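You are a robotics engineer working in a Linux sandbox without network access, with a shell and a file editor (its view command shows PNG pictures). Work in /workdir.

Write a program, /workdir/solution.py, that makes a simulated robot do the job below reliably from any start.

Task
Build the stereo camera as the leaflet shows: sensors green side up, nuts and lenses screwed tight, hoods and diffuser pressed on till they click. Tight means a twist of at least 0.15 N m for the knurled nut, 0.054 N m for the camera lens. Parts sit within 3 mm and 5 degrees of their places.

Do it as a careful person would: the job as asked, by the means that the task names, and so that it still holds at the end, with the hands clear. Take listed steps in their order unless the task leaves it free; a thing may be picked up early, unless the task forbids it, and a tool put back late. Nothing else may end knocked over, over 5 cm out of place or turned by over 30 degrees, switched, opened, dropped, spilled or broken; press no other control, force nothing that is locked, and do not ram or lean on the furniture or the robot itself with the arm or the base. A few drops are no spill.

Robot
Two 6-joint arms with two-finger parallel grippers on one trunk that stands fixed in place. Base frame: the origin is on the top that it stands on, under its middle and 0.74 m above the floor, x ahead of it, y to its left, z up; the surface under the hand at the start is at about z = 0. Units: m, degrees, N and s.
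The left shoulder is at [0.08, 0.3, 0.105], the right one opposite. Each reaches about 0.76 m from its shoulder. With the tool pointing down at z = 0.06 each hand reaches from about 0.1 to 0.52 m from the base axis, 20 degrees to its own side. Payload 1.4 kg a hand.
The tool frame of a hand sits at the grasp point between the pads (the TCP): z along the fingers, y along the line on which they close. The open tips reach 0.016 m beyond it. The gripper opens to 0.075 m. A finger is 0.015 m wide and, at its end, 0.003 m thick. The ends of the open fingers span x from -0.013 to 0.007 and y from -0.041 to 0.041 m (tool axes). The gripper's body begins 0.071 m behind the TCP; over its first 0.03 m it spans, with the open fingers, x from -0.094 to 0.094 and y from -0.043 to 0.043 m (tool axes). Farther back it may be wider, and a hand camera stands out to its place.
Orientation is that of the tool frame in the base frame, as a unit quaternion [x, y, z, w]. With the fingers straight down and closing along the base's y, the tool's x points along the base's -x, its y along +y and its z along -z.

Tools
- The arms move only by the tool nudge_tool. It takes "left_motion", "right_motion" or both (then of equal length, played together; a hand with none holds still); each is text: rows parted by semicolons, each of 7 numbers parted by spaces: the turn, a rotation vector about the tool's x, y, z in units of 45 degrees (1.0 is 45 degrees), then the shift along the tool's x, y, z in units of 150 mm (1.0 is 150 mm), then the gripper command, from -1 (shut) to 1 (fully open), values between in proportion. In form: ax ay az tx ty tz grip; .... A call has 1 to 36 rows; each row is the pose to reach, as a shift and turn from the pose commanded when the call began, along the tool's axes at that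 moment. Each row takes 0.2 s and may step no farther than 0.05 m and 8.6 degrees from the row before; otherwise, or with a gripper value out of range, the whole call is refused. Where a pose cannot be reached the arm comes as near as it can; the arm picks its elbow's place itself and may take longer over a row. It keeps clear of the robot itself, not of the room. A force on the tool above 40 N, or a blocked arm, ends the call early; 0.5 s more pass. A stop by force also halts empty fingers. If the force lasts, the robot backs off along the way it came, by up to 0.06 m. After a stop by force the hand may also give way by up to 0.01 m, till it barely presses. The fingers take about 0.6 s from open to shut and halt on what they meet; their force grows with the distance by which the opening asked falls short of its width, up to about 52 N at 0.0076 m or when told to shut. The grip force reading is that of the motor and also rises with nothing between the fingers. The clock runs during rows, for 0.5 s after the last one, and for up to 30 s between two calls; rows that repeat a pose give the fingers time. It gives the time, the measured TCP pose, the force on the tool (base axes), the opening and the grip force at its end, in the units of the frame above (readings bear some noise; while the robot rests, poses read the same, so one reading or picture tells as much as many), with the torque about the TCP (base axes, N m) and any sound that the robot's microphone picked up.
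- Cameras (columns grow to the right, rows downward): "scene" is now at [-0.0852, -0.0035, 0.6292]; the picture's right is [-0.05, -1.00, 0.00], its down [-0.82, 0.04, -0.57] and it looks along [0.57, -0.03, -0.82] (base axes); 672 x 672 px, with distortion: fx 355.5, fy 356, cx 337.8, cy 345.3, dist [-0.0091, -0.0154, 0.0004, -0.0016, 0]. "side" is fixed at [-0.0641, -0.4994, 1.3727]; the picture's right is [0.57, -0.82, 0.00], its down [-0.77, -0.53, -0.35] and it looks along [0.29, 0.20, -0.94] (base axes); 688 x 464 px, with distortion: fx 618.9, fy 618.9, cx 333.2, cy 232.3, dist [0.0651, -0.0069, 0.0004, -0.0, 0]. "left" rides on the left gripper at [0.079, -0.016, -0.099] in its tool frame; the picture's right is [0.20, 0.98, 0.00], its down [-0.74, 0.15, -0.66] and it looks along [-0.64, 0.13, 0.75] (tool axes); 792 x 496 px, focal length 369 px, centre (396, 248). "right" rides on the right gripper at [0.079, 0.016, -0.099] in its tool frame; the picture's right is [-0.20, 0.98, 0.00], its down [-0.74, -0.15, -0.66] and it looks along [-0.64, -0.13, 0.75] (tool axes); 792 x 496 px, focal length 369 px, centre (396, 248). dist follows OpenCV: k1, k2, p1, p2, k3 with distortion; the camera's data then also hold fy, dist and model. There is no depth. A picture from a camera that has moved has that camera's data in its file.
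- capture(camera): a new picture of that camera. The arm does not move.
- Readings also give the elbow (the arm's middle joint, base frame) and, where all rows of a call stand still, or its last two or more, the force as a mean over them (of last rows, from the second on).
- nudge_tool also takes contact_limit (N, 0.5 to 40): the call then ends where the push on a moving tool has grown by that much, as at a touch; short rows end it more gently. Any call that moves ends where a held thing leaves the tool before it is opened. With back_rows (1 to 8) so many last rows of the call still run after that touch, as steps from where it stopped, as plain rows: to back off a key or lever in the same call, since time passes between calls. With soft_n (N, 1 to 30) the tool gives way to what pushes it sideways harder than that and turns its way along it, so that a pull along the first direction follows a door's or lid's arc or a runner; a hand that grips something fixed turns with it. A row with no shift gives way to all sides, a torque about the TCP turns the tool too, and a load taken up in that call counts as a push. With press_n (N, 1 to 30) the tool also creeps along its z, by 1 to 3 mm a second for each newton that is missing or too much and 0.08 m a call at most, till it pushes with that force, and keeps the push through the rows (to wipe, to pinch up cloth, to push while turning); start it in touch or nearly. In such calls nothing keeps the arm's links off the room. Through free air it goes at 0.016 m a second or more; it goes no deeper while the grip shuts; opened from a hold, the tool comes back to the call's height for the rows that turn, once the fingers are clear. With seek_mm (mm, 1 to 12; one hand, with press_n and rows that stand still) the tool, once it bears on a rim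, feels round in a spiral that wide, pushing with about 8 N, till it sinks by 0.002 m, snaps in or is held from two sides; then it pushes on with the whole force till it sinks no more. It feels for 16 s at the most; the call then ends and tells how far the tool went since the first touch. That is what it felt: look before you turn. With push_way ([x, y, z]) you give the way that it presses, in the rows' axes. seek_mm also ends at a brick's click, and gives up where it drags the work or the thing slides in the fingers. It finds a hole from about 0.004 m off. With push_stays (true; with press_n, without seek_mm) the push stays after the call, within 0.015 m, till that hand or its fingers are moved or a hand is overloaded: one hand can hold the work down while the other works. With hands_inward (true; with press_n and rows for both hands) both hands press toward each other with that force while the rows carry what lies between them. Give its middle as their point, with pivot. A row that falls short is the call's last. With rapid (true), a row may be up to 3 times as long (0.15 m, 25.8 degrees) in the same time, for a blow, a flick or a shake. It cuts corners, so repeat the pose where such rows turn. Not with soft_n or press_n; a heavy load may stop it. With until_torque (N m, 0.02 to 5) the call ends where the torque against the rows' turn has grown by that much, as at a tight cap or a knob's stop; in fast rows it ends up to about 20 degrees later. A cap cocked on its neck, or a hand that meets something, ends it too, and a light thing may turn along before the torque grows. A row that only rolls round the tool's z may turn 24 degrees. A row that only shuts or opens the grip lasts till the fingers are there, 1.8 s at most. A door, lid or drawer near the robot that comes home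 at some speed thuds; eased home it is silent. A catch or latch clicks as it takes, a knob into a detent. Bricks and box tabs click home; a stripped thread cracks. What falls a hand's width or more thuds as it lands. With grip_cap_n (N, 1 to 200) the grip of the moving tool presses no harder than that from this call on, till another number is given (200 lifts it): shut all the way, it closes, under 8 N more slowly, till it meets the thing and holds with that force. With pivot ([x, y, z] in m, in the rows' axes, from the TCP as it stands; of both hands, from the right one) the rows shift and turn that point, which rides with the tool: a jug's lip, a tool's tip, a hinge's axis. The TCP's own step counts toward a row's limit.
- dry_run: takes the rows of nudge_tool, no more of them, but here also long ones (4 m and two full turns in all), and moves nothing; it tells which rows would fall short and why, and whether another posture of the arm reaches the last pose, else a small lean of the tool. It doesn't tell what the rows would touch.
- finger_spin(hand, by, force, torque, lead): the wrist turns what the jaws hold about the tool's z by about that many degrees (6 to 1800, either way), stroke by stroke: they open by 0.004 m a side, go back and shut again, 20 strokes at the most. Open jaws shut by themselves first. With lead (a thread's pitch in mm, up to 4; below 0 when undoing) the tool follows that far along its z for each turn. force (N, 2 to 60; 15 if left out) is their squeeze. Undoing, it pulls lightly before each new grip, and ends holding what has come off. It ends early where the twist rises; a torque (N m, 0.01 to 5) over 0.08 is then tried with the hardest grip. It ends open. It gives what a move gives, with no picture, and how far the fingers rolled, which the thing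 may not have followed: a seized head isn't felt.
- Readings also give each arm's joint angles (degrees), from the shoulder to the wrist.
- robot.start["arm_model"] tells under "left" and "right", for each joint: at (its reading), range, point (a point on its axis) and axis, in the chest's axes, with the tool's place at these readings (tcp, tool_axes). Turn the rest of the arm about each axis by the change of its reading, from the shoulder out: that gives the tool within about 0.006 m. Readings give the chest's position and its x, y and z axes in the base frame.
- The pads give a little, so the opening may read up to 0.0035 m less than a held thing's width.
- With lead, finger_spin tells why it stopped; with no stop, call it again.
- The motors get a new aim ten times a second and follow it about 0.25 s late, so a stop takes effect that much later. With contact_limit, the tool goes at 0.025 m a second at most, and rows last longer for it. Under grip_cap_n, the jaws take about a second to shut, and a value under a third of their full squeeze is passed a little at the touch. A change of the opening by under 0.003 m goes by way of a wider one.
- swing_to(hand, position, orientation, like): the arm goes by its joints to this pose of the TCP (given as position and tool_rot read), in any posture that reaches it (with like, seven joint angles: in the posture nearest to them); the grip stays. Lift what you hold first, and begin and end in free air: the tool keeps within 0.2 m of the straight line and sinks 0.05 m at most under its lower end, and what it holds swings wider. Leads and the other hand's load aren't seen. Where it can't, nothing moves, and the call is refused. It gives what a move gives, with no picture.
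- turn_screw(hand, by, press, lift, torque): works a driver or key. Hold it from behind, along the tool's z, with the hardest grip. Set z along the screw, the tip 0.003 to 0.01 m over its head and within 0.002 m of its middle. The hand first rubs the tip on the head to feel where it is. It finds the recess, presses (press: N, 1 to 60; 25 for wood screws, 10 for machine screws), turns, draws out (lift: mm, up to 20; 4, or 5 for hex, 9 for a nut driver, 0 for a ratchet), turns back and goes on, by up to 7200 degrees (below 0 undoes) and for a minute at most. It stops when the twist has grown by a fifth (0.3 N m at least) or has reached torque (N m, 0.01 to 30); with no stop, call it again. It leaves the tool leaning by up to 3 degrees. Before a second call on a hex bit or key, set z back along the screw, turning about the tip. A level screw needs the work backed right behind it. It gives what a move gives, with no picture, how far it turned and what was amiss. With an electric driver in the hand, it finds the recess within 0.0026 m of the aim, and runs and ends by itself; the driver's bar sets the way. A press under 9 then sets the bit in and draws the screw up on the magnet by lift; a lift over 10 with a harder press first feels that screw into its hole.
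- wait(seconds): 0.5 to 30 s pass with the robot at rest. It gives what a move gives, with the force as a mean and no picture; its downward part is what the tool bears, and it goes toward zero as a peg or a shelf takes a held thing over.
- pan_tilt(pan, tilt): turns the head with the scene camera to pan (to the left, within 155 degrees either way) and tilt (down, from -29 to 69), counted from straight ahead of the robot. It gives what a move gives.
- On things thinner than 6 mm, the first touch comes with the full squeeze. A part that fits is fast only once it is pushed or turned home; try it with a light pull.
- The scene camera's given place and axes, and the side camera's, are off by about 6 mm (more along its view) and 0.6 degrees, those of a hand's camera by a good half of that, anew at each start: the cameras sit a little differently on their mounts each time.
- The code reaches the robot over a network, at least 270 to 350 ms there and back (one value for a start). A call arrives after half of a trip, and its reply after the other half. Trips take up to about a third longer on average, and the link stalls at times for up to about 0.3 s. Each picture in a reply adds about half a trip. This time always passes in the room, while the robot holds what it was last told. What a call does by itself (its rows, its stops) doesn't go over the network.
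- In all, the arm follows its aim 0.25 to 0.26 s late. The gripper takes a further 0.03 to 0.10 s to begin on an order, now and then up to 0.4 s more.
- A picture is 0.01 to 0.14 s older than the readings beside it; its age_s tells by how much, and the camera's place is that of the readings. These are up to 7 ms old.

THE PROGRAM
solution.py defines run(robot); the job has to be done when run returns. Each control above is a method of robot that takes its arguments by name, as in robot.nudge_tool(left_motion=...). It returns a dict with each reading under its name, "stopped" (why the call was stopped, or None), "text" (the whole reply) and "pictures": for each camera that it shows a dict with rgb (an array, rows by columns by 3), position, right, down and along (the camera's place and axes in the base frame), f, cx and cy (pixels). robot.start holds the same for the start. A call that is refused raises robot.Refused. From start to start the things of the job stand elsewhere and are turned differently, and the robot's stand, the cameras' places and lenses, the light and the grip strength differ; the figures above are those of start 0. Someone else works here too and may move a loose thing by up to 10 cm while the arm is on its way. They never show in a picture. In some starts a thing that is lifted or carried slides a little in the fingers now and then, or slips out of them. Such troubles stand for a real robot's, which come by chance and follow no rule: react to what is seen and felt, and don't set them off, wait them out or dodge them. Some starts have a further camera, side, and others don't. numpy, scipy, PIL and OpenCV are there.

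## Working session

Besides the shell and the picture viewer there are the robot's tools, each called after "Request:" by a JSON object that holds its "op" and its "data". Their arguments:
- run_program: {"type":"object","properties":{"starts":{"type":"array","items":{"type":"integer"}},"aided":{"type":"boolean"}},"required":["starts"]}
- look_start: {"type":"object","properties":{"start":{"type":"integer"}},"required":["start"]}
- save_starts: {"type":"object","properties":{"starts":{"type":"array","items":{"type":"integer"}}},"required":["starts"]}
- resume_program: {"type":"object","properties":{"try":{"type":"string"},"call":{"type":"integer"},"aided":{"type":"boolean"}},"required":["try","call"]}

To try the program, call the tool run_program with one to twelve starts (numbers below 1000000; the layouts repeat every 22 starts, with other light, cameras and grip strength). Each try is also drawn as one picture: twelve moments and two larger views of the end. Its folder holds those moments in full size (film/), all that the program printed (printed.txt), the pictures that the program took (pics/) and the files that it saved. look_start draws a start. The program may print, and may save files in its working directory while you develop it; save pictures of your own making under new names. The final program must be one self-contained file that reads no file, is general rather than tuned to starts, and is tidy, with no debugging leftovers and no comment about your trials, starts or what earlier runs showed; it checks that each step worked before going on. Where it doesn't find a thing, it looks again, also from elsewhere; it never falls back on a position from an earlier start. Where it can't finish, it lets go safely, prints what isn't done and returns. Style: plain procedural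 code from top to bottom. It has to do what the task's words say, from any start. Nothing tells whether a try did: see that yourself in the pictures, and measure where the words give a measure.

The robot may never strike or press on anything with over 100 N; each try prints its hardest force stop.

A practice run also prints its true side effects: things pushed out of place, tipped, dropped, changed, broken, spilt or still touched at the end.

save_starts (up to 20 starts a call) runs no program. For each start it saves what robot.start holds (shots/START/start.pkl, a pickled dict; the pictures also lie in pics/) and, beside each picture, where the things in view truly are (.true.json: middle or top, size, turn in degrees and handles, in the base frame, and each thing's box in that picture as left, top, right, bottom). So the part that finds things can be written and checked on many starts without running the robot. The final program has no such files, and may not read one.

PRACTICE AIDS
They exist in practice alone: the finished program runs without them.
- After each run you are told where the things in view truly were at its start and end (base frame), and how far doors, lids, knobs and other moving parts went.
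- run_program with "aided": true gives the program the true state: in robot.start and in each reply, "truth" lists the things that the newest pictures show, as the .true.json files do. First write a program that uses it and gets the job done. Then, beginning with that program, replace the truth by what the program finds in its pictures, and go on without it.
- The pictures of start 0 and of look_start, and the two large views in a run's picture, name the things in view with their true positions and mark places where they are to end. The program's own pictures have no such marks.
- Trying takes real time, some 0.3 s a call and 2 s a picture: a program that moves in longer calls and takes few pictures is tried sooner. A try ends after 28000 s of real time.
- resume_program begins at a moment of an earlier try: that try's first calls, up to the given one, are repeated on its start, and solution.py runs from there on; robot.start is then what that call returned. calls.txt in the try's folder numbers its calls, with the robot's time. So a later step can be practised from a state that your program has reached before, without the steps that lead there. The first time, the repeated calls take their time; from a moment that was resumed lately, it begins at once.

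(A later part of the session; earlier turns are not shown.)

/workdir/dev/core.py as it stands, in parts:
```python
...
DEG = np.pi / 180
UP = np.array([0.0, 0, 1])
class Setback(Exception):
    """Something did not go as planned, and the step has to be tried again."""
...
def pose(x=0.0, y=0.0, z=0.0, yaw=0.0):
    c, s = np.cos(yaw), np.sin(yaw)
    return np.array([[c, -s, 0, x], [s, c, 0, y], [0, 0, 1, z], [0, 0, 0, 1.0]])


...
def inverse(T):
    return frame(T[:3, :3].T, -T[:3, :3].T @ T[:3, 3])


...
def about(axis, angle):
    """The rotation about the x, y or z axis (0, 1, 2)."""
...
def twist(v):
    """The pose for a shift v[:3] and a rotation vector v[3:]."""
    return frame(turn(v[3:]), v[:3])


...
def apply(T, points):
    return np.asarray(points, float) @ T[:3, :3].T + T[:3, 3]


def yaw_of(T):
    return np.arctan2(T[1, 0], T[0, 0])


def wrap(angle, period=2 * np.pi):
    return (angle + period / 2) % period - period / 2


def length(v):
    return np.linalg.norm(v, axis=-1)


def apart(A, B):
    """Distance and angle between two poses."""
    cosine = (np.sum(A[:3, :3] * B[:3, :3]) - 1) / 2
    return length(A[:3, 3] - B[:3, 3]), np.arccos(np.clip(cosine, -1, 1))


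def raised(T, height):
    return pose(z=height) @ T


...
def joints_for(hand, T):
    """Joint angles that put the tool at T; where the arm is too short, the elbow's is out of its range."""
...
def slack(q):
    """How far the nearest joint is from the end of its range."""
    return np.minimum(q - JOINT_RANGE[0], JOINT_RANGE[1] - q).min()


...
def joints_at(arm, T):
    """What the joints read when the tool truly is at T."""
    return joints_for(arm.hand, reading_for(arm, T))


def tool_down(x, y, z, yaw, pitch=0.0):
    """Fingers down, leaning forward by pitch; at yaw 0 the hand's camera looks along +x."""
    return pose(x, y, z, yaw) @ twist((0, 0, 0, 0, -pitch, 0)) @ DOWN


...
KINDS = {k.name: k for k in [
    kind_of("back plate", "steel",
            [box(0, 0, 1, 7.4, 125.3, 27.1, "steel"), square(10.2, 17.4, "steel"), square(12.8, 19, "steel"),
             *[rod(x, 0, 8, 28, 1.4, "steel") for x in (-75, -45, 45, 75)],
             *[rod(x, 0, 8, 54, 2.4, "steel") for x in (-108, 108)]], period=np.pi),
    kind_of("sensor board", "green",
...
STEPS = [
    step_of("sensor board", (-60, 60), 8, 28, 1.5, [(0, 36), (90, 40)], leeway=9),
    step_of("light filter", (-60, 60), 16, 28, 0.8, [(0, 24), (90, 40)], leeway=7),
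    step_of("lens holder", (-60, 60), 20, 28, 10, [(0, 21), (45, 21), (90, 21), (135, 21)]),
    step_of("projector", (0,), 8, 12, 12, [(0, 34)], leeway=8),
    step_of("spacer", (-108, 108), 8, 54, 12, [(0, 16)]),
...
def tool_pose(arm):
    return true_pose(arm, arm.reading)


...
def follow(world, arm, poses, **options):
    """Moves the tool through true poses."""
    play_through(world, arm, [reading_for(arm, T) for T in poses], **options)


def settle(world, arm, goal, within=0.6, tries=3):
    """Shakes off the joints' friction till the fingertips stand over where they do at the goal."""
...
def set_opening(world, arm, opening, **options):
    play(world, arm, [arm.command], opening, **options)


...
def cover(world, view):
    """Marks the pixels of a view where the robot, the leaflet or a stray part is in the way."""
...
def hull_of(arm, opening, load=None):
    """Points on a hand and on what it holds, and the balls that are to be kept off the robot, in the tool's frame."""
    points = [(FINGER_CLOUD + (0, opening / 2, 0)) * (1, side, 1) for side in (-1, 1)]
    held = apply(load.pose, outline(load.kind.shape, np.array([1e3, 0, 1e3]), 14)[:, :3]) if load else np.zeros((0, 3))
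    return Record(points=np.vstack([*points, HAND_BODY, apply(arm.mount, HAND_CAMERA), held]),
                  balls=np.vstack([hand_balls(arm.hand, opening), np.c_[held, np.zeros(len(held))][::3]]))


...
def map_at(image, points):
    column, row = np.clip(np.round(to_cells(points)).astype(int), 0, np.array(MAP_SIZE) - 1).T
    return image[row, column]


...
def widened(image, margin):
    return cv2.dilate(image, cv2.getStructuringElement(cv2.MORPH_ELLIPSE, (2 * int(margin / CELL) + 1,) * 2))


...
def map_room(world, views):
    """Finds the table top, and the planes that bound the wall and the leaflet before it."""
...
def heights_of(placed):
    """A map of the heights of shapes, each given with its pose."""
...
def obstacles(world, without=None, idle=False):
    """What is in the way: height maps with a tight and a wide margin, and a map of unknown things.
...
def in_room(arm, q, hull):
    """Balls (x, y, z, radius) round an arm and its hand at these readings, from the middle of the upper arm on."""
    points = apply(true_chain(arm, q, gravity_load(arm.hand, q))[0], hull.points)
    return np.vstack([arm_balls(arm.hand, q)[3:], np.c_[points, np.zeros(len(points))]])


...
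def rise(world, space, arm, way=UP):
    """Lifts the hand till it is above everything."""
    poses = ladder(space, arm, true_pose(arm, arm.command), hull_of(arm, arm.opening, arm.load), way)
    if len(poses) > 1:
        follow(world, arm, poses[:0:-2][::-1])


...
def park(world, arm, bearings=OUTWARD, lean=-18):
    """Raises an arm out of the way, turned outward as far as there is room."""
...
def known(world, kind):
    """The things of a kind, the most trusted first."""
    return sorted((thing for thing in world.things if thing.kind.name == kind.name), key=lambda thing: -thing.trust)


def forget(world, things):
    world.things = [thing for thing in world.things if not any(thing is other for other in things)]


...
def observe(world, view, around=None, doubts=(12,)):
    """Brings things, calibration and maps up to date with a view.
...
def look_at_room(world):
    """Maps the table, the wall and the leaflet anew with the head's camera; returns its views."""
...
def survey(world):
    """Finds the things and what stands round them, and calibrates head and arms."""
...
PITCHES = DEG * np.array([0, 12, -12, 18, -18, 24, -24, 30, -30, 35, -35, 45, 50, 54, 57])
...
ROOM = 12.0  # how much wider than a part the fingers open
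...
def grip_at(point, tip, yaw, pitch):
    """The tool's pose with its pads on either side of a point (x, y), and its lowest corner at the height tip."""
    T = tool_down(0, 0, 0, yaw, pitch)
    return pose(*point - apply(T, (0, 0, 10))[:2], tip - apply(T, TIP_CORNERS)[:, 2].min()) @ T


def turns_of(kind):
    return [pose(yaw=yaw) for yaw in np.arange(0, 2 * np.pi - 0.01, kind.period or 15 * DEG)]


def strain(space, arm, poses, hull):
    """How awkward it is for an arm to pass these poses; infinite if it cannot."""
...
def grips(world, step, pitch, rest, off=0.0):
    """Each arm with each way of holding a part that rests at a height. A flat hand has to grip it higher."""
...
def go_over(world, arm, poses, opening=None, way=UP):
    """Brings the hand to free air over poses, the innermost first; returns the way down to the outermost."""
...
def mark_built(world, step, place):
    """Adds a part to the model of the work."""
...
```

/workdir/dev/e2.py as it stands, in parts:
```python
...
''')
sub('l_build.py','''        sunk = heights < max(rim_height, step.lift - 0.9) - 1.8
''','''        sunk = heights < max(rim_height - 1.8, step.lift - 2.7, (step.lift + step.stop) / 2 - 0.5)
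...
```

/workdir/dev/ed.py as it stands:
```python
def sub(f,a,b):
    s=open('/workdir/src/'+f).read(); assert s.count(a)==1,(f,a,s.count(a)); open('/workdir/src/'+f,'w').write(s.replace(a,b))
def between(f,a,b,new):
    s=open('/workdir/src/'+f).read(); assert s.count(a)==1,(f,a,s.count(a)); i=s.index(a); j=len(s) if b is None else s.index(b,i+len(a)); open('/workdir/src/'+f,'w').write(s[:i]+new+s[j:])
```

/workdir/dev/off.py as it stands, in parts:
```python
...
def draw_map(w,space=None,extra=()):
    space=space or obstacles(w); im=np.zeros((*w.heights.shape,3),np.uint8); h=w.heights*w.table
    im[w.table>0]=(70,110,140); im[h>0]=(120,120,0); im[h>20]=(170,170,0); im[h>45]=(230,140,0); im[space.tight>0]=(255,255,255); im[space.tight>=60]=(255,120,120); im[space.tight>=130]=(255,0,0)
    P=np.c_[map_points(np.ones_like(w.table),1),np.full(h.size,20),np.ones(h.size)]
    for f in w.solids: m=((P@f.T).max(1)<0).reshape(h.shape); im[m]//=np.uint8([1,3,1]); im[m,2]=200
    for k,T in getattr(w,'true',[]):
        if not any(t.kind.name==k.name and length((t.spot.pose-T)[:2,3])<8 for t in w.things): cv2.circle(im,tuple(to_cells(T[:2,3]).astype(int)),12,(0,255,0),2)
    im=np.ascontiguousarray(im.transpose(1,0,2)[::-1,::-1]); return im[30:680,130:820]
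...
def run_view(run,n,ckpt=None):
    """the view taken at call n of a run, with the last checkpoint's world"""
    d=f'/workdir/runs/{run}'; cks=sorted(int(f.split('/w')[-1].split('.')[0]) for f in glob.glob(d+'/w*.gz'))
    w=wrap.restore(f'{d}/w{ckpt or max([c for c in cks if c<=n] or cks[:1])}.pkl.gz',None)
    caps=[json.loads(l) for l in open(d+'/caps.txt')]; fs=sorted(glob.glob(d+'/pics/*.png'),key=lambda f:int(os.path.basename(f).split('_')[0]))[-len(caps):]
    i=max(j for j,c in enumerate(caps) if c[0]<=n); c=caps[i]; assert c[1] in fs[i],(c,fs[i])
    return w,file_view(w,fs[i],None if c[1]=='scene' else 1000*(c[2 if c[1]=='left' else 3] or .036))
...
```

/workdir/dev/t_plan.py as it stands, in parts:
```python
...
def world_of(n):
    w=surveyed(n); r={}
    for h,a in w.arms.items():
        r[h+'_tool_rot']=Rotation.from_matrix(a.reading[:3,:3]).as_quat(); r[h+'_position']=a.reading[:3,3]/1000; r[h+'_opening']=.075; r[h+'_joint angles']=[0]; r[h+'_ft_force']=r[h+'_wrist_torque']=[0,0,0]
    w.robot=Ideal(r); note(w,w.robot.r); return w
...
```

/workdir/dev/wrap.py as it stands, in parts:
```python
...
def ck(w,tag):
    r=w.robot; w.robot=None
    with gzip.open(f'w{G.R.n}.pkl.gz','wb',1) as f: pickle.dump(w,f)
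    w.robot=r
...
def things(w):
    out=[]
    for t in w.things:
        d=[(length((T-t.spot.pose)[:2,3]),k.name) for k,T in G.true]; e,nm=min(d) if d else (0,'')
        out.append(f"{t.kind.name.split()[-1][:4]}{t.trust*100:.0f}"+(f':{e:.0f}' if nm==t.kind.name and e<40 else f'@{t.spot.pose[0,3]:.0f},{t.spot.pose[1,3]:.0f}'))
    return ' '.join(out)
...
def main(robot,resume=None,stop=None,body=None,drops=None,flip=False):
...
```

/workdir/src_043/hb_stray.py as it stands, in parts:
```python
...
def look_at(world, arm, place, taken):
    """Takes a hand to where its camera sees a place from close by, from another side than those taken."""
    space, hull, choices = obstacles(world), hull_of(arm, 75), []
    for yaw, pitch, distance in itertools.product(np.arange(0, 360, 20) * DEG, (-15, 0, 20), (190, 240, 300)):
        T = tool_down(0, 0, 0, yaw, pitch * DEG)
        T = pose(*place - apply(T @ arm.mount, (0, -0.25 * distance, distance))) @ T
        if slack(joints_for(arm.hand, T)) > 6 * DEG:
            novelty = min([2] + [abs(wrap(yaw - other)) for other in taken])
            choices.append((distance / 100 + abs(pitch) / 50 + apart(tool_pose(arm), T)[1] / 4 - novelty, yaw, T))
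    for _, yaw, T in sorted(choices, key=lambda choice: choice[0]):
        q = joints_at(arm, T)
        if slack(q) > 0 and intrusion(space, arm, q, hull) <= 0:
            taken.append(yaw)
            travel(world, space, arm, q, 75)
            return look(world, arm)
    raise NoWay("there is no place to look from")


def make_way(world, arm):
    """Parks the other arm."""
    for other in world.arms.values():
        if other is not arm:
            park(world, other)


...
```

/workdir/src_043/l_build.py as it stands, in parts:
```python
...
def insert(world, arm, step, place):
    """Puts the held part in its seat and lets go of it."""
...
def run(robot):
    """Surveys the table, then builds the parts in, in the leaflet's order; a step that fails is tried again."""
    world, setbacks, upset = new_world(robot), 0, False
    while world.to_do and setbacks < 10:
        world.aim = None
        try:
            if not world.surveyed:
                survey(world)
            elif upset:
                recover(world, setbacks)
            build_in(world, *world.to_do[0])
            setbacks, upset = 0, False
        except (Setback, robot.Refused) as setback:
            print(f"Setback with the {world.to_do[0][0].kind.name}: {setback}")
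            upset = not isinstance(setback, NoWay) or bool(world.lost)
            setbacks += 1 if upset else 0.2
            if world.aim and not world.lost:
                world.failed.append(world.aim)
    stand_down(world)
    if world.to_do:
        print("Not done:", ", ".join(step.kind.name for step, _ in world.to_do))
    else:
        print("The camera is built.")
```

View /workdir/view/c.png

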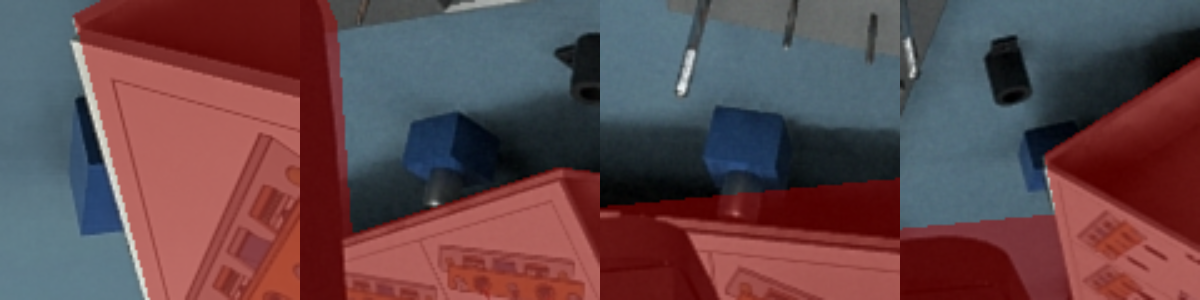

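```bash
cd /workdir/dev; cat > t_l9b.py <<'E'
from t_plan import *
run='026_start9'
vs=[run_view(run,m,74) for m in (70,72,74)]; w0=vs[0][0]; views=[v for _,v in vs]; w0.leaflet=None
for v in views: cover(w0,v)
map_room(w0,views); w=world_of(9); w.leaflet=w0.leaflet; w.solids=w0.solids
k=KINDS['projector']; th=known(w,k)[0]; th.spot.pose=pose(554,119,0,5*DEG); step=STEPS[3]
for built in (0,6):
  while len(w.to_do)>17-built:
    s,p=w.to_do[0]; t=known(w,s.kind)[0]; forget(w,[t]); np.minimum(w.heights,s.kind.rest,out=w.heights,where=widened(heights_of([(s.kind.shape,t.spot.pose)]),6)>0); mark_built(w,s,p)
  out=-np.r_[w.leaflet[:2,0],0]; out/=length(out)
  for shift in (8,4):
    space=obstacles(w,th,idle=True); space.solids=[space.solids[0]@pose(*shift*out),space.solids[1]]
    res=[]
    for pitch,off,tip in itertools.product(np.arange(-36,58,6),(8,10,12,14,16,18,20),(2,12,18)):
      for sg in (-1,1):
        for arm in w.arms.values():
          load=Record(kind=k,width=34,pose=inverse(grip_at(sg*np.array([off,0.]),tip,0,pitch*DEG))); hull=hull_of(arm,46)
          for turned in turns_of(k):
            G=th.spot.pose@turned@inverse(load.pose)
            if (G[:3,3]-th.spot.pose[:3,3])@out<5: continue
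            c=strain(space,arm,[G,pose(*12*out)@G],hull)
            if c<np.inf:
                pulls=[(b,z) for b in (0,-20,20,-40,40) for z in (0,8) if strain(space,arm,[pose(*about(2,b*DEG)@out*d/np.cos(b*DEG)+UP*z*min(1,d/15))@G for d in (15,30,43)],hull_of(arm,34))<np.inf]
                res.append((off,round(c,1),arm.hand,int(pitch),tip,pulls))
    print('built',built,'shift',shift,len(res)); 
    for r in [r for r in sorted(res) if r[5]][:7]: print('  ',r)
E
time python t_l9b.py
```

```text
built 0 shift 8 0
built 0 shift 4 0
built 6 shift 8 0
built 6 shift 4 0
real	0m3.562s
user	0m3.523s
sys	0m0.148s
```

```bash
cd /workdir/dev; cat > t_l9c.py <<'E'
exec(open('t_l9b.py').read().split('for built in')[0])
out=-np.r_[w.leaflet[:2,0],0]; out/=length(out)
space=obstacles(w,th,idle=True); space.solids=[space.solids[0]@pose(*8*out),space.solids[1]]
im=draw_map(w,space); cv2.imwrite('../view/c.png',im[:,:,::-1])
for arm in w.arms.values():
 for pitch in (-24,-18,-12,0,30,45,54):
  for sg in (-1,1):
    load=Record(kind=k,width=34,pose=inverse(grip_at(sg*np.array([18,0.]),8,0,pitch*DEG))); hull=hull_of(arm,46)
    for turned in turns_of(k):
        G=th.spot.pose@turned@inverse(load.pose)
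        if (G[:3,3]-th.spot.pose[:3,3])@out<5 or abs(G[:3,1]@out)>.5: continue
        q=joints_at(arm,G); b=in_room(arm,q,hull)
        d=[(5+b[:,3]-(b[:,:3]@f[:,:3].T+f[:,3]).max(1)) for f in space.solids]+[map_at(space.tight,b)-.5-b[:,2]+b[:,3]]
        print(arm.hand,pitch,'cam side','leaflet' if G[:3,0]@out<0 else 'front',f'slack {slack(q)/DEG:.0f} q6 {q[5]/DEG:.0f} leaf {d[0].max():.0f}',b[d[0].argmax(),:3].round(),f'map {d[2].max():.0f}',b[d[2].argmax(),:3].round())
E
python t_l9c.py
```

```text
left -24 cam side front slack 13 q6 103 leaf 57 [502. 225.  71.] map -9 [581. 108.   8.]
left -24 cam side leaflet slack -16 q6 -55 leaf 15 [506. 130.  53.] map 10 [456. 140. -10.]
left -18 cam side front slack 12 q6 104 leaf 58 [502. 219.  84.] map -8 [581. 102.   7.]
left -18 cam side leaflet slack -13 q6 -57 leaf 20 [460. 185. 117.] map 10 [465. 139. -10.]
left -12 cam side front slack 11 q6 105 leaf 54 [496. 205.  72.] map -7 [581. 102.   7.]
left -12 cam side leaflet slack -12 q6 -59 leaf 25 [468. 190. 112.] map 9 [474. 131.  -9.]
left 0 cam side front slack -12 q6 109 leaf 50 [493. 192.  72.] map -7 [578.  98.   7.]
left 0 cam side leaflet slack -12 q6 -63 leaf 35 [484. 200. 103.] map 4 [493. 117.  -4.]
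left 30 cam side front slack -22 q6 121 leaf 29 [475. 147.  62.] map 9 [525. 129. -10.]
left 30 cam side leaflet slack 13 q6 -69 leaf 68 [515. 238.  80.] map -8 [581. 106.   8.]
left 45 cam side front slack -32 q6 131 leaf 31 [496. 154.  62.] map 13 [448. 146. -13.]
left 45 cam side leaflet slack 32 q6 -70 leaf 46 [516. 249.  54.] map -8 [581. 104.   8.]
left 54 cam side front slack -39 q6 138 leaf 33 [482. 156.  62.] map 24 [479.   8. -17.]
left 54 cam side leaflet slack 34 q6 -70 leaf 42 [505. 185.  73.] map -3 [535. 255.   3.]
right -24 cam side front slack -15 q6 45 leaf 10 [439. 101. 112.] map 33 [448. -32. -26.]
right -24 cam side leaflet slack -12 q6 -118 leaf -10 [484.  69.  42.] map 1 [496.  74.  -1.]
right -18 cam side front slack -12 q6 47 leaf 3 [462.  98.  48.] map 35 [456. -27. -28.]
right -18 cam side leaflet slack -12 q6 -118 leaf -12 [474.  66.  38.] map 5 [486.  74.  -5.]
right -12 cam side front slack -12 q6 49 leaf 3 [471. 102.  60.] map 50 [410.  -4. -22.]
right -12 cam side leaflet slack -12 q6 -119 leaf -11 [460.  60.  41.] map 16 [560. -23.  37.]
right 0 cam side front slack -12 q6 52 leaf 5 [469. 105.  60.] map 33 [480.  12. -26.]
right 0 cam side leaflet slack -12 q6 -121 leaf 5 [478. 137.  87.] map 16 [507.  57. -16.]
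right 30 cam side front slack -12 q6 55 leaf -6 [461.  77.  51.] map 11 [475.  58. -11.]
right 30 cam side leaflet slack -21 q6 -132 leaf 2 [451. 131.  39.] map 58 [410.  -9. -31.]
right 45 cam side front slack -12 q6 54 leaf -3 [496.  86.  44.] map 0 [501.  81.  -1.]
right 45 cam side leaflet slack -31 q6 -141 leaf -6 [430.  76. 112.] map 34 [440. -37. -27.]
right 54 cam side front slack -12 q6 51 leaf -5 [515.  93.  41.] map 8 [552. -36.  -1.]
right 54 cam side leaflet slack -39 q6 -147 leaf -13 [412.  77.  94.] map 31 [396.  91. -32.]
```

View /workdir/view/c.png

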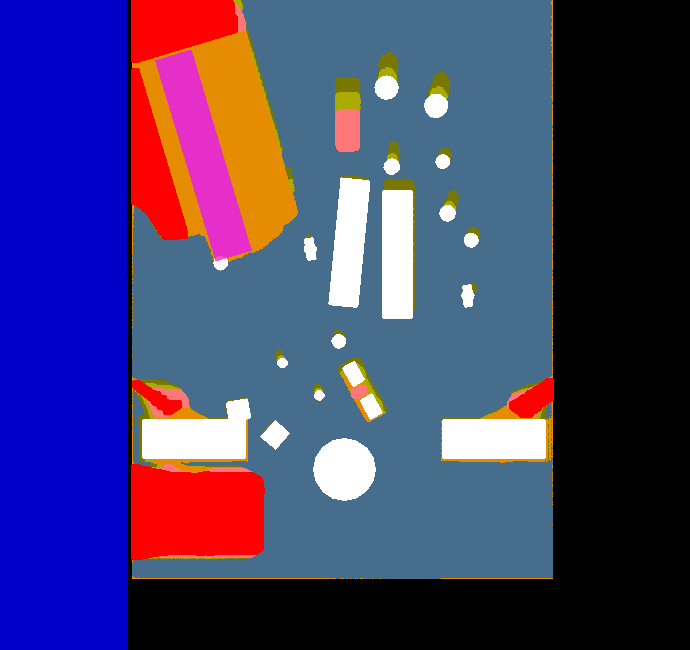

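```bash
cd /workdir/dev; cat > t_l9d.py <<'E'
exec(open('t_l9b.py').read().split('for built in')[0])
out=-np.r_[w.leaflet[:2,0],0]; out/=length(out)
for built in (0,6):
  while len(w.to_do)>17-built:
    s,p=w.to_do[0]; t=known(w,s.kind)[0]; forget(w,[t]); np.minimum(w.heights,s.kind.rest,out=w.heights,where=widened(heights_of([(s.kind.shape,t.spot.pose)]),6)>0); mark_built(w,s,p)
  space=obstacles(w,th,idle=True); space.solids=[space.solids[0]@pose(*8*out),space.solids[1]]; res=[]
  for arm in w.arms.values():
   hull=hull_of(arm,46)
   for pitch,roll,dy,base in itertools.product(np.arange(-36,58,6),np.arange(-24,25,4),np.arange(-30,31,6),(95,275)):
    R=tool_down(0,0,0,(base+dy)*DEG,0)@twist((0,0,0,roll*DEG,0,0))@inverse(tool_down(0,0,0,0,0))@tool_down(0,0,0,0,pitch*DEG)
    P=apply(th.spot.pose,(0,-15,19))
    G=pose(*P-apply(R,(0,0,10)))@R
    if slack(joints_for(arm.hand,G))<0: continue
    for off in (11,13,15,17,19):
        G=pose(*apply(th.spot.pose,(0,-off,19))-apply(R,(0,0,10)))@R
        c=strain(space,arm,[G,pose(*12*out)@G],hull)
        if c<np.inf:
            pulls=[(b,z) for b in (0,-20,20,-40,40) for z in (0,8) if strain(space,arm,[pose(*about(2,b*DEG)@out*d/np.cos(b*DEG)+UP*z*min(1,d/15))@G for d in (15,30,43)],hull_of(arm,34))<np.inf]
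            res.append((round(off/3+np.hypot(roll,dy)/5,1),off,round(float(c),1),arm.hand,'pitch',int(pitch),'roll',int(roll),'dy',int(dy),base,pulls)); break
  print('built',built,len(res))
  for r in [r for r in sorted(res) if r[-1]][:12]: print('  ',r)
E
time python t_l9d.py; grep -n "def tool_down" -A6 ../src/*.py; grep -n "def slack" -A5 ../src/*.py
```

```text
built 0 16
   (np.float64(7.8), 11, 1.1, 'right', 'pitch', -24, 'roll', -20, 'dy', 6, 275, [(-20, 8), (-40, 8)])
   (np.float64(8.3), 19, 0.5, 'right', 'pitch', 48, 'roll', 8, 'dy', -6, 95, [(0, 0), (0, 8), (-20, 8), (-40, 8)])
   (np.float64(8.6), 11, 1.1, 'right', 'pitch', -18, 'roll', -24, 'dy', 6, 275, [(0, 0), (0, 8), (-20, 0), (-20, 8), (-40, 0), (-40, 8)])
   (np.float64(8.6), 11, 1.2, 'right', 'pitch', -12, 'roll', -24, 'dy', 6, 275, [(0, 0), (0, 8), (-20, 0), (-20, 8), (20, 8), (-40, 0), (-40, 8)])
   (np.float64(8.7), 19, 0.5, 'right', 'pitch', 48, 'roll', 12, 'dy', 0, 95, [(0, 8), (-20, 8), (-40, 8)])
   (np.float64(9.0), 11, 0.7, 'right', 'pitch', -18, 'roll', -24, 'dy', 12, 275, [(-40, 0), (-40, 8)])
   (np.float64(9.1), 17, 0.6, 'right', 'pitch', 48, 'roll', 16, 'dy', 6, 95, [(-20, 8), (-40, 8)])
   (np.float64(9.3), 13, 1.0, 'right', 'pitch', -24, 'roll', -24, 'dy', 6, 275, [(-20, 8), (-40, 8)])
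   (np.float64(9.7), 15, 0.5, 'right', 'pitch', 48, 'roll', 20, 'dy', 12, 95, [(-40, 8)])
   (np.float64(9.8), 17, 0.4, 'right', 'pitch', 48, 'roll', 20, 'dy', 6, 95, [(-20, 8), (-40, 8)])
   (np.float64(10.3), 19, 0.3, 'right', 'pitch', 48, 'roll', 20, 'dy', 0, 95, [(0, 8), (-20, 8), (-40, 8)])
   (np.float64(10.4), 15, 0.3, 'right', 'pitch', 48, 'roll', 24, 'dy', 12, 95, [(-40, 8)])
built 6 11
   (np.float64(8.7), 19, 0.5, 'right', 'pitch', 48, 'roll', 12, 'dy', 0, 95, [(0, 8), (-20, 8), (-40, 8)])
   (np.float64(9.1), 17, 0.6, 'right', 'pitch', 48, 'roll', 16, 'dy', 6, 95, [(-20, 8), (-40, 8)])
   (np.float64(9.7), 15, 0.5, 'right', 'pitch', 48, 'roll', 20, 'dy', 12, 95, [(-40, 8)])
   (np.float64(9.8), 17, 0.4, 'right', 'pitch', 48, 'roll', 20, 'dy', 6, 95, [(-20, 8), (-40, 8)])
   (np.float64(10.3), 19, 0.3, 'right', 'pitch', 48, 'roll', 20, 'dy', 0, 95, [(0, 8), (-20, 8), (-40, 8)])
   (np.float64(10.4), 15, 0.3, 'right', 'pitch', 48, 'roll', 24, 'dy', 12, 95, [(-40, 8)])
   (np.float64(10.5), 19, 0.3, 'right', 'pitch', 42, 'roll', 20, 'dy', 6, 95, [(0, 0), (0, 8), (-20, 0), (-20, 8), (20, 0), (20, 8), (-40, 0), (-40, 8)])
   (np.float64(10.6), 17, 0.3, 'right', 'pitch', 48, 'roll', 24, 'dy', 6, 95, [(-20, 8), (-40, 8)])
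   (np.float64(11.0), 17, 0.3, 'right', 'pitch', 42, 'roll', 24, 'dy', 12, 95, [(0, 8), (-20, 8), (20, 8), (-40, 0), (-40, 8)])
../src/a_base.py:184:def tool_down(x, y, z, yaw, pitch=0.0):
../src/a_base.py-185-    """Fingers down, leaning forward by pitch; at yaw 0 the hand's camera looks along +x."""
../src/a_base.py-186-    return pose(x, y, z, yaw) @ twist((0, 0, 0, 0, -pitch, 0)) @ DOWN
../src/a_base.py-187-
../src/a_base.py-188-
../src/a_base.py-189-def beads(a, b, count, radius):
../src/a_base.py-190-    return np.c_[np.linspace(a, b, count), np.full(count, radius)]
../src/a_base.py:138:def slack(q):
../src/a_base.py-139-    """How far the nearest joint is from the end of its range."""
../src/a_base.py-140-    return np.minimum(q - JOINT_RANGE[0], JOINT_RANGE[1] - q).min()
../src/a_base.py-141-
../src/a_base.py-142-
../src/a_base.py-143-def gravity_load(hand, q):
real	0m32.150s
user	0m31.917s
sys	0m0.140s
```

```bash
cd /workdir; cat dev/build.py; cat > src/k_leaflet.py <<'E'


# ---------------------------------------------------------------- a part under the leaflet's stand

def props_of(world):
    """The known things on which the leaflet's foot rests."""
    tops = [apply(inverse(world.leaflet) @ thing.spot.pose, (0, 0, thing.kind.height)) for thing in world.things]
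    return [thing for thing, (x, y, z) in zip(world.things, tops)
            if -thing.kind.radius < x < 100 and abs(y) < 210 + thing.kind.radius and abs(z) < 12]


def look_under(world, arm, across):
    """Looks from before the leaflet under a place along its foot."""
    make_way(world, arm)
    observe(world, look_at(world, arm, apply(world.leaflet, (20, across, -14)), []))


def plan_pull(world, thing):
    """The best way to pinch a part at its near side, with the fingers up to the leaflet's foot, and draw it out."""
    step = next(step for step in STEPS if step.kind is thing.kind)
    space, out, plans = obstacles(world, thing, idle=True), -about(2, yaw_of(world.leaflet))[:, 0], []
    space.solids = [space.solids[0] @ pose(*8 * out), space.solids[1]]
    distance = (world.leaflet - thing.spot.pose)[:3, 3] @ out + thing.kind.radius + 14
    for pitch, roll, off in itertools.product(PITCHES, np.arange(-24, 25, 6) * DEG, (-1.8, -1.4, -1, 1, 1.4, 1.8)):
        rolled = pose(z=10) @ twist((0, 0, 0, roll, 0, 0)) @ pose(z=-10)
        for (arm, load), turned in itertools.product(grips(world, step, pitch, 0, off * step.leeway),
                                                     turns_of(thing.kind)):
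            grip = thing.spot.pose @ turned @ inverse(load.pose) @ rolled
            hull, poses = hull_of(arm, load.width + ROOM), [grip, pose(*16 * out) @ grip]
            cost = strain(space, arm, poses, hull) + 2 * abs(off) + 4 * abs(roll)
            for slant in (0, -0.4, 0.4, -0.8, 0.8) if cost < np.inf else ():
                shift = distance * (out + slant * np.cross(UP, out))
                way = [pose(*share * shift + 2 * UP) @ grip for share in (0.3, 0.6, 1)]
                plans.append(Record(arm=arm, width=load.width, poses=poses, way=way, shift=shift,
                                    cost=cost + abs(slant) + strain(space, arm, way, hull)))
    plans = [plan for plan in plans if plan.cost < np.inf]
    if not plans:
        raise Setback(f"the {thing.kind.name} is out of reach")
    return min(plans, key=lambda plan: plan.cost)


def draw_out(world, thing):
    """Draws a part out from under the leaflet, and looks how the leaflet stands then."""
    look_under(world, plan_pull(world, thing).arm, apply(inverse(world.leaflet), thing.spot.pose[:3, 3])[1])
    plan = plan_pull(world, thing)
    arm, (grip, before) = plan.arm, plan.poses
    follow(world, arm, go_over(world, arm, plan.poses, plan.width + ROOM, -grip[:3, 2]), step=6)
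    settle(world, arm, before, within=1.5)
    follow(world, arm, [grip], step=1.5)
    settle(world, arm, grip, within=1.0)
    set_opening(world, arm, 0, grip_cap_n=15)
    if abs(arm.opening - plan.width) < 6:
        follow(world, arm, plan.way + [raised(plan.way[-1], -2)], step=2)
        thing.spot = Record(pose=pose(*plan.shift) @ thing.spot.pose)
        set_opening(world, arm, plan.width + ROOM)
    else:
        set_opening(world, arm, plan.width + ROOM)
        follow(world, arm, [before], step=3)
    world.failed.append((arm, grip))
    rise(world, obstacles(world), arm, -grip[:3, 2])
    park(world, arm)
    for view in look_at_room(world):
        observe(world, view)


def free_leaflet(world):
    """While the leaflet's foot is propped up, looks for the part under it and draws that out."""
    for across, arm in itertools.product((140, -140, 0), world.arms.values()):
        if world.leaflet[2, 3] < 10:
            return
        try:
            if not props_of(world):
                look_under(world, arm, across)
            for thing in props_of(world)[:1]:
                draw_out(world, thing)
        except Setback as setback:
            print(f"Setback under the leaflet: {setback}")
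E
cd dev; python - <<'E'
from ed import *
sub('hb_stray.py','''            novelty = min([2] + [abs(wrap(yaw - other)) for other in taken])
            choices.append((distance / 100 + abs(pitch) / 50 + apart(tool_pose(arm), T)[1] / 4 - novelty, yaw, T))
''','''            novelty = min([2] + [abs(wrap(yaw - other)) for other in taken])
            sight = np.linspace(np.r_[place, 1], (T @ arm.mount)[:, 3], 100)
            worth = novelty - 4 * ((sight @ world.solids[0].T).max(1).min() < 0)
            choices.append((distance / 100 + abs(pitch) / 50 + apart(tool_pose(arm), T)[1] / 4 - worth, yaw, T))
''')
sub('l_build.py','''                survey(world)
''','''                survey(world)
                free_leaflet(world)
''')
E
cd ..; python dev/build.py; python dev/lint.py; cp solution.py /tmp/solution_042.py; cp solution.py dev/solution_042.py
cat > solution.py <<'E'
import sys
sys.path.insert(0,'/workdir/dev')
import wrap, core
def run(robot):
    def stop(w):
        wrap.ck(w,''); raise SystemExit
    core.free_leaflet=stop
    wrap.main(robot)
E
```

```text
import glob,sys
src=''.join(open(f).read() for f in sorted(glob.glob('/workdir/src/*.py')))
open('/workdir/dev/core.py','w').write(src)
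if len(sys.argv)>1: open('/workdir/solution.py','w').write(src)
unused top ['run']
no doc []
fields never read []
2487 lines
```

Request:
{"op": "run_program", "data": {"starts": [9,31], "aided": true}}

```text
start 9: the program ran to its end; ended at 155 s after 76 calls; force stops 0; side effects: none; picture: runs/044_start9/film.png
truly, at the start (base frame, m): camera back plate middle [0.453, -0.009, 0.027], turned -5.0 degrees; sensor board middle [0.117, 0.213, 0.004], turned 100.0 degrees; light filter middle [0.125, -0.053, 0.016], turned 29.0 degrees; lens holder middle [0.44, 0.069, 0.012], turned 8.0 degrees; brass spacer middle [0.147, 0.051, 0.015], turned 163.0 degrees; sensor board middle [0.068, 0.139, 0.004], turned 139.0 degrees; light filter middle [0.19, -0.017, 0.016], turned 29.0 degrees; lens holder middle [0.347, -0.246, 0.012], turned 4.0 degrees; brass spacer middle [0.213, 0.125, 0.015], turned -158.0 degrees; blue projector middle [0.554, 0.119, 0.023], turned 5.0 degrees; orange front plate middle [0.43, -0.105, 0.019], turned 0.0 degrees; knurled nut middle [0.256, 0.012, 0.008], turned -96.0 degrees; camera lens middle [0.512, -0.206, 0.017], turned -180.0 degrees; lens hood middle [0.726, -0.182, 0.018], turned -43.0 degrees; knurled nut middle [0.458, -0.253, 0.008], turned 147.0 degrees; camera lens middle [0.605, -0.094, 0.017], turned -50.0 degrees
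truly, at the end (base frame, m): camera back plate middle [0.453, -0.009, 0.027], turned -5.0 degrees; sensor board middle [0.117, 0.213, 0.004], turned 100.0 degrees; light filter middle [0.125, -0.053, 0.016], turned 29.0 degrees; lens holder middle [0.44, 0.069, 0.012], turned 8.0 degrees; brass spacer middle [0.147, 0.051, 0.015], turned 163.0 degrees; sensor board middle [0.068, 0.139, 0.004], turned 139.0 degrees; light filter middle [0.19, -0.017, 0.016], turned 29.0 degrees; lens holder middle [0.347, -0.246, 0.012], turned 4.0 degrees; brass spacer middle [0.213, 0.125, 0.015], turned -158.0 degrees; blue projector middle [0.554, 0.119, 0.023], turned 5.0 degrees; orange front plate middle [0.43, -0.105, 0.019], turned 0.0 degrees; knurled nut middle [0.256, 0.012, 0.008], turned -96.0 degrees; camera lens middle [0.512, -0.206, 0.017], turned -180.0 degrees; lens hood middle [0.726, -0.182, 0.018], turned -43.0 degrees; knurled nut middle [0.458, -0.253, 0.008], turned 147.0 degrees; camera lens middle [0.605, -0.094, 0.017], turned -50.0 degrees

start 31: the program ran to its end; ended at 158 s after 76 calls; force stops 0; side effects: none; picture: runs/044_start31/film.png
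truly, at the start (base frame, m): camera back plate middle [0.453, -0.009, 0.027], turned -5.0 degrees; sensor board middle [0.117, 0.213, 0.004], turned 100.0 degrees; light filter middle [0.125, -0.053, 0.016], turned 29.0 degrees; lens holder middle [0.44, 0.069, 0.012], turned 8.0 degrees; brass spacer middle [0.147, 0.051, 0.015], turned 163.0 degrees; sensor board middle [0.068, 0.139, 0.004], turned 139.0 degrees; light filter middle [0.19, -0.017, 0.016], turned 29.0 degrees; lens holder middle [0.347, -0.246, 0.012], turned 4.0 degrees; brass spacer middle [0.213, 0.125, 0.015], turned -158.0 degrees; blue projector middle [0.554, 0.119, 0.023], turned 5.0 degrees; orange front plate middle [0.43, -0.105, 0.019], turned 0.0 degrees; knurled nut middle [0.256, 0.012, 0.008], turned -96.0 degrees; camera lens middle [0.512, -0.206, 0.017], turned -180.0 degrees; lens hood middle [0.726, -0.182, 0.018], turned -43.0 degrees; knurled nut middle [0.458, -0.253, 0.008], turned 147.0 degrees; camera lens middle [0.605, -0.094, 0.017], turned -50.0 degrees
truly, at the end (base frame, m): camera back plate middle [0.453, -0.009, 0.027], turned -5.0 degrees; sensor board middle [0.117, 0.213, 0.004], turned 100.0 degrees; light filter middle [0.125, -0.053, 0.016], turned 29.0 degrees; lens holder middle [0.44, 0.069, 0.012], turned 8.0 degrees; brass spacer middle [0.147, 0.051, 0.015], turned 163.0 degrees; sensor board middle [0.068, 0.139, 0.004], turned 139.0 degrees; light filter middle [0.19, -0.017, 0.016], turned 29.0 degrees; lens holder middle [0.347, -0.246, 0.012], turned 4.0 degrees; brass spacer middle [0.213, 0.125, 0.015], turned -158.0 degrees; blue projector middle [0.554, 0.119, 0.023], turned 5.0 degrees; orange front plate middle [0.43, -0.105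, 0.019], turned 0.0 degrees; knurled nut middle [0.256, 0.012, 0.008], turned -96.0 degrees; camera lens middle [0.512, -0.206, 0.017], turned -180.0 degrees; lens hood middle [0.726, -0.182, 0.018], turned -43.0 degrees; knurled nut middle [0.458, -0.253, 0.008], turned 147.0 degrees; camera lens middle [0.605, -0.094, 0.017], turned -50.0 degrees
```

```bash
cd /workdir; for s in 9 31; do grep -E "room|surveyed" runs/044_start$s/out.txt | cut -c1-330; ls runs/044_start$s/*.gz; done; cd dev; cat > t_l9e.py <<'E'
from t_plan import *
for s in (9,31):
    w=world_of(s); print(w.leaflet[:3,3],yaw_of(w.leaflet)/DEG,[(t.kind.name,t.spot.pose[:3,3],yaw_of(t.spot.pose)/DEG,t.trust) for t in props_of(w)])
    th=(props_of(w) or [None])[0]
    if th is None:
        th=Record(kind=KINDS['projector'],spot=Record(pose=pose(554,119,0,5*DEG)),trust=.8,shot=None); w.things.append(th)
    t=time.time(); p=plan_pull(w,th); g=inverse(th.spot.pose)@p.poses[0]
    print(p.arm.hand,f'cost {p.cost:.1f}','pad',apply(g,(0,0,10)),'z',g[:3,2],'y',g[:3,1],'x',g[:3,0],'shift',p.shift,f'{time.time()-t:.1f}s')
E
python t_l9e.py
```

```text
[6 7s] room wall 91 438 leaflet (673.0 147.9) 107
[20 27s] room wall 91 441 leaflet (679.7 157.9) 107
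[76 154s] room wall 90 438 leaflet (666.1 143.2) 107
[76 154s] surveyed 18 of 16 nut85:2 filt76:2 boar73:2 diff83@616,-196 hood82:1 hood83@764,-83 filt84:1 boar68:2 hold80:2 lens78:2 spac87:2 hold87:2 lens76:2 spac86:1 plat87:2 plat88:1 nut86:1 nut50@408,220
runs/044_start9/w76.pkl.gz
[6 7s] room wall 90 434 leaflet (682.7 151.8) 106
[20 28s] room wall 90 437 leaflet (679.8 151.5) 106
[76 158s] room wall 90 441 leaflet (670.3 145.2) 106
[76 158s] surveyed 18 of 16 filt86:0 nut84:2 boar75:1 diff82@615,-198 filt82:1 hood83:3 hood83@764,-85 hold82:2 spac84:1 hold85:1 lens79:2 boar66:1 spac85:0 plat91:1 plat84:1 nut85:0 lens80:2 nut46@406,221
runs/044_start31/w76.pkl.gz
[666.13 143.2   48.5 ] 106.75000250447806 []Traceback (most recent call last):
  File "/workdir/dev/t_l9e.py", line 7, in <module>
    t=time.time(); p=plan_pull(w,th); g=inverse(th.spot.pose)@p.poses[0]
                     ~~~~~~~~~^^^^^^
  File "/workdir/dev/core.py", line 2137, in plan_pull
    raise Setback(f"the {thing.kind.name} is out of reach")
core.Setback: the projector is out of reach
```

```bash
cd /workdir/dev; cat > t_l9f.py <<'E'
from t_plan import *
ims=[]
for s in (9,31):
    w=world_of(s); th=Record(kind=KINDS['projector'],spot=Record(pose=pose(554,119,0,5*DEG)),trust=.8,shot=None); w.things.append(th); step=STEPS[3]
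    space, out = obstacles(w, th, idle=True), -about(2, yaw_of(w.leaflet))[:, 0]
    ims.append(draw_map(w,space)[:400,100:500])
    space.solids = [space.solids[0] @ pose(*8 * out), space.solids[1]]; arm=w.arms['right']; print(s,'edge',(w.leaflet-th.spot.pose)[:3,3]@out)
    rows=[]
    for pitch, roll, off in itertools.product(PITCHES, np.arange(-30, 31, 6) * DEG, (-2.2,-1.8, -1.4, -1, 1, 1.4, 1.8,2.2)):
        rolled = pose(z=10) @ twist((0, 0, 0, roll, 0, 0)) @ pose(z=-10)
        for (arm, load), turned in itertools.product(grips(w, step, pitch, 0, off * step.leeway), turns_of(th.kind)):
            G = th.spot.pose @ turned @ inverse(load.pose) @ rolled
            if slack(joints_for(arm.hand,G))<-10*DEG or (apply(G,(0,0,10))-th.spot.pose[:3,3])@out<5: continue
            hull=hull_of(arm,46); q=joints_at(arm,G); b=in_room(arm,q,hull)
            d=[(5+b[:,3]-(b[:,:3]@f[:,:3].T+f[:,3]).max(1)) for f in space.solids]+[map_at(space.tight,b)-.5-b[:,2]+b[:,3]]
            rows.append((max(2-slack(q)/DEG,d[0].max(),d[2].max()),f'{arm.hand} p{pitch/DEG:.0f} r{roll/DEG:.0f} off {off} slack {slack(q)/DEG:.0f} leaf {d[0].max():.0f} {b[d[0].argmax(),:3].round()} map {d[2].max():.0f} {b[d[2].argmax(),:3].round()}'))
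    for r in sorted(rows)[:10]: print(f'{r[0]:.1f}',r[1])
cv2.imwrite('../view/c.png',cv2.resize(np.hstack(ims),None,fx=1.5,fy=1.5)[:,:,::-1])
E
python t_l9f.py
```

```text
9 edge 9.146138578281763
-1.5 left p-18 r-24 off 2.2 slack 8 leaf -2 [486.  91.  51.] map -2 [534. 104.   2.]
0.1 left p-18 r-30 off 2.2 slack 27 leaf 0 [483.  93.  44.] map -0 [534.  98.  -0.]
0.5 right p50 r12 off -2.2 slack 22 leaf 0 [529. 106.  45.] map -7 [543. -30.  14.]
0.7 left p-18 r-24 off 1.8 slack 11 leaf 1 [486.  94.  51.] map -2 [534. 108.   2.]
0.9 left p-18 r-30 off 1.8 slack 29 leaf 1 [482.  96.  44.] map -0 [534. 101.  -0.]
1.4 right p54 r6 off -2.2 slack 11 leaf 1 [524. 102.  47.] map 1 [553. -30.   6.]
1.7 left p-12 r-24 off 2.2 slack 20 leaf 2 [484. 160. 113.] map -2 [534. 103.   1.]
1.9 left p-18 r-30 off 1.4 slack 30 leaf 2 [476. 158. 113.] map -0 [534. 105.  -0.]
2.3 right p54 r12 off -2.2 slack 29 leaf 0 [529. 104.  45.] map 2 [543. -29.   5.]
2.5 right p50 r12 off -1.8 slack 21 leaf 2 [520. 108.  53.] map -6 [527. -46.  13.]
31 edge 7.668264755000373
-2.5 left p-18 r-24 off 2.2 slack 5 leaf -3 [486.  91.  51.] map -2 [534. 104.   2.]
-0.7 left p-18 r-24 off 1.8 slack 8 leaf -1 [486.  94.  51.] map -2 [534. 108.   2.]
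0.0 right p50 r12 off -2.2 slack 20 leaf 0 [529. 106.  45.] map -7 [539. -33.  14.]
0.1 left p-18 r-30 off 2.2 slack 26 leaf 0 [475. 156. 112.] map -0 [534.  98.  -0.]
1.1 right p54 r6 off -2.2 slack 8 leaf 1 [524. 102.  47.] map 1 [549. -34.   6.]
1.3 right p50 r12 off -1.8 slack 19 leaf 1 [520. 108.  53.] map -7 [539. -30.  14.]
1.5 left p-18 r-24 off 1.4 slack 11 leaf 2 [486.  97.  51.] map -2 [533. 111.   2.]
1.5 right p45 r12 off -2.2 slack 9 leaf 2 [520. 108.  52.] map -9 [531. 102.   8.]
1.8 right p54 r6 off -1.8 slack 7 leaf 2 [524. 105.  47.] map 1 [549. -31.   6.]
2.3 left p-18 r-30 off 1.8 slack 28 leaf 2 [475. 159. 112.] map -0 [534. 101.  -0.]
```

View /workdir/view/c.png

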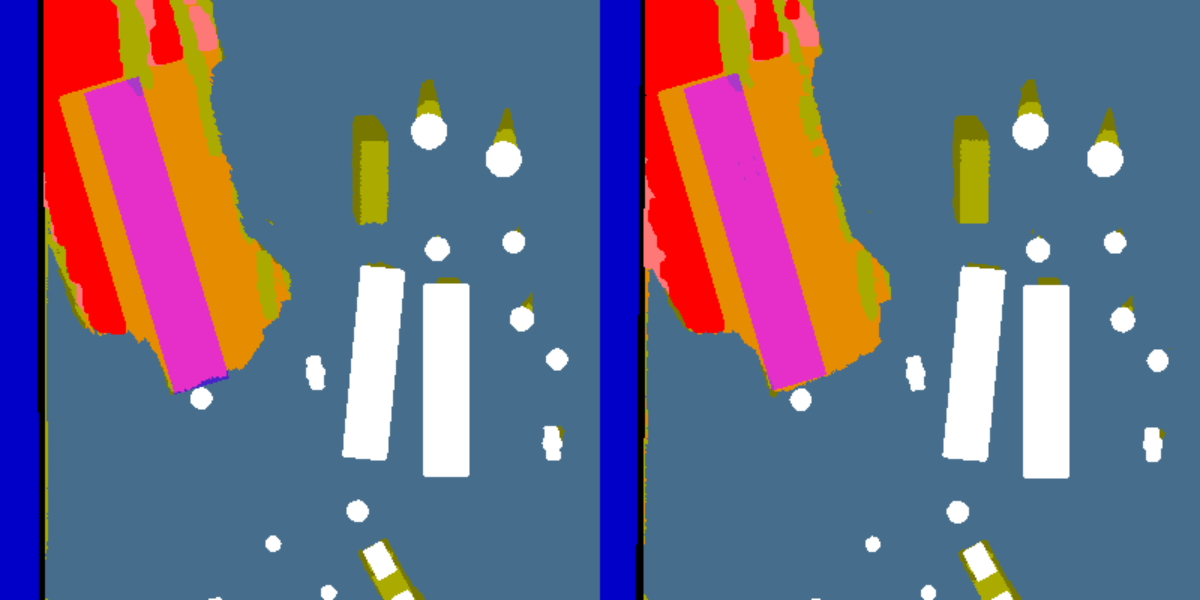

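```bash
cd /workdir/dev; python - <<'E'
from ed import *
between('k_leaflet.py','def plan_pull(','def draw_out','''def pinches(thing, out):
    """Grips on the side of a thing that faces the direction out, also askew: the tool's pose, a width and a cost."""
    step = next(step for step in STEPS if step.kind is thing.kind)
    for (yaw, width), turned in itertools.product(step.holds, turns_of(step.kind)):
        T = thing.spot.pose @ turned @ pose(0, 0, step.tip + 7, yaw * DEG)
        facing = T[:3, 0] @ out
        for pitch, roll, swivel, off in itertools.product(PITCHES, np.arange(-24, 25, 6) * DEG, (0, -7 * DEG, 7 * DEG),
                                                          (1, 1.4, 1.8, 2.2) if abs(facing) > 0.8 else ()):
            hand = pose(np.sign(facing) * off * step.leeway, 0, 0, swivel) @ twist((0, 0, 0, roll, 0, 0))
            yield T @ hand @ tool_down(0, 0, 0, 0, pitch) @ pose(z=-10), width, 2 * off + 4 * np.hypot(roll, swivel)


def plan_pull(world, thing):
    """The best way to pinch a part, with the fingers right up to the leaflet's foot, and to draw it out."""
    space, out, plans = obstacles(world, thing, idle=True), -about(2, yaw_of(world.leaflet))[:, 0], []
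    space.solids = [space.solids[0] @ pose(*8 * out), space.solids[1]]
    distance = (world.leaflet - thing.spot.pose)[:3, 3] @ out + thing.kind.radius + 14
    for arm, (grip, width, cost) in itertools.product(world.arms.values(), pinches(thing, out)):
        hull, poses = hull_of(arm, width + ROOM), [grip, pose(*16 * out) @ grip]
        cost += strain(space, arm, poses, hull)
        for slant in (0, -0.4, 0.4, -0.8, 0.8) if cost < np.inf else ():
            shift = distance * (out + slant * np.cross(UP, out))
            way = [pose(*share * shift + 4 * UP) @ grip for share in (0.3, 0.6, 1)]
            plans.append(Record(arm=arm, width=width, poses=poses, way=way, shift=shift,
                                cost=cost + abs(slant) + strain(space, arm, way, hull)))
    plans = [plan for plan in plans if plan.cost < np.inf]
    if not plans:
        raise Setback(f"the {thing.kind.name} is out of reach")
    return min(plans, key=lambda plan: plan.cost)


''')
sub('k_leaflet.py','raised(plan.way[-1], -2)','raised(plan.way[-1], -4)')
E
cd ..; python dev/build.py; cd dev; python t_l9e.py
```

```text
[666.13 143.2   48.5 ] 106.75000250447806 []
right cost 6.5 pad [  0.  -11.2  19. ] z [ 0.35  0.35 -0.87] y [0.91 0.11 0.41] x [-0.24  0.93  0.28] shift [ 13.6  -45.19  -0.  ] 3.5s
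[670.34 145.2   48.5 ] 106.3755305658503 []
right cost 6.4 pad [ -0.  -17.6  19. ] z [ 0.13  0.73 -0.67] y [-0.94 -0.12 -0.31] x [ 0.3  -0.68 -0.67] shift [ 12.89 -43.86  -0.  ] 3.5s
```

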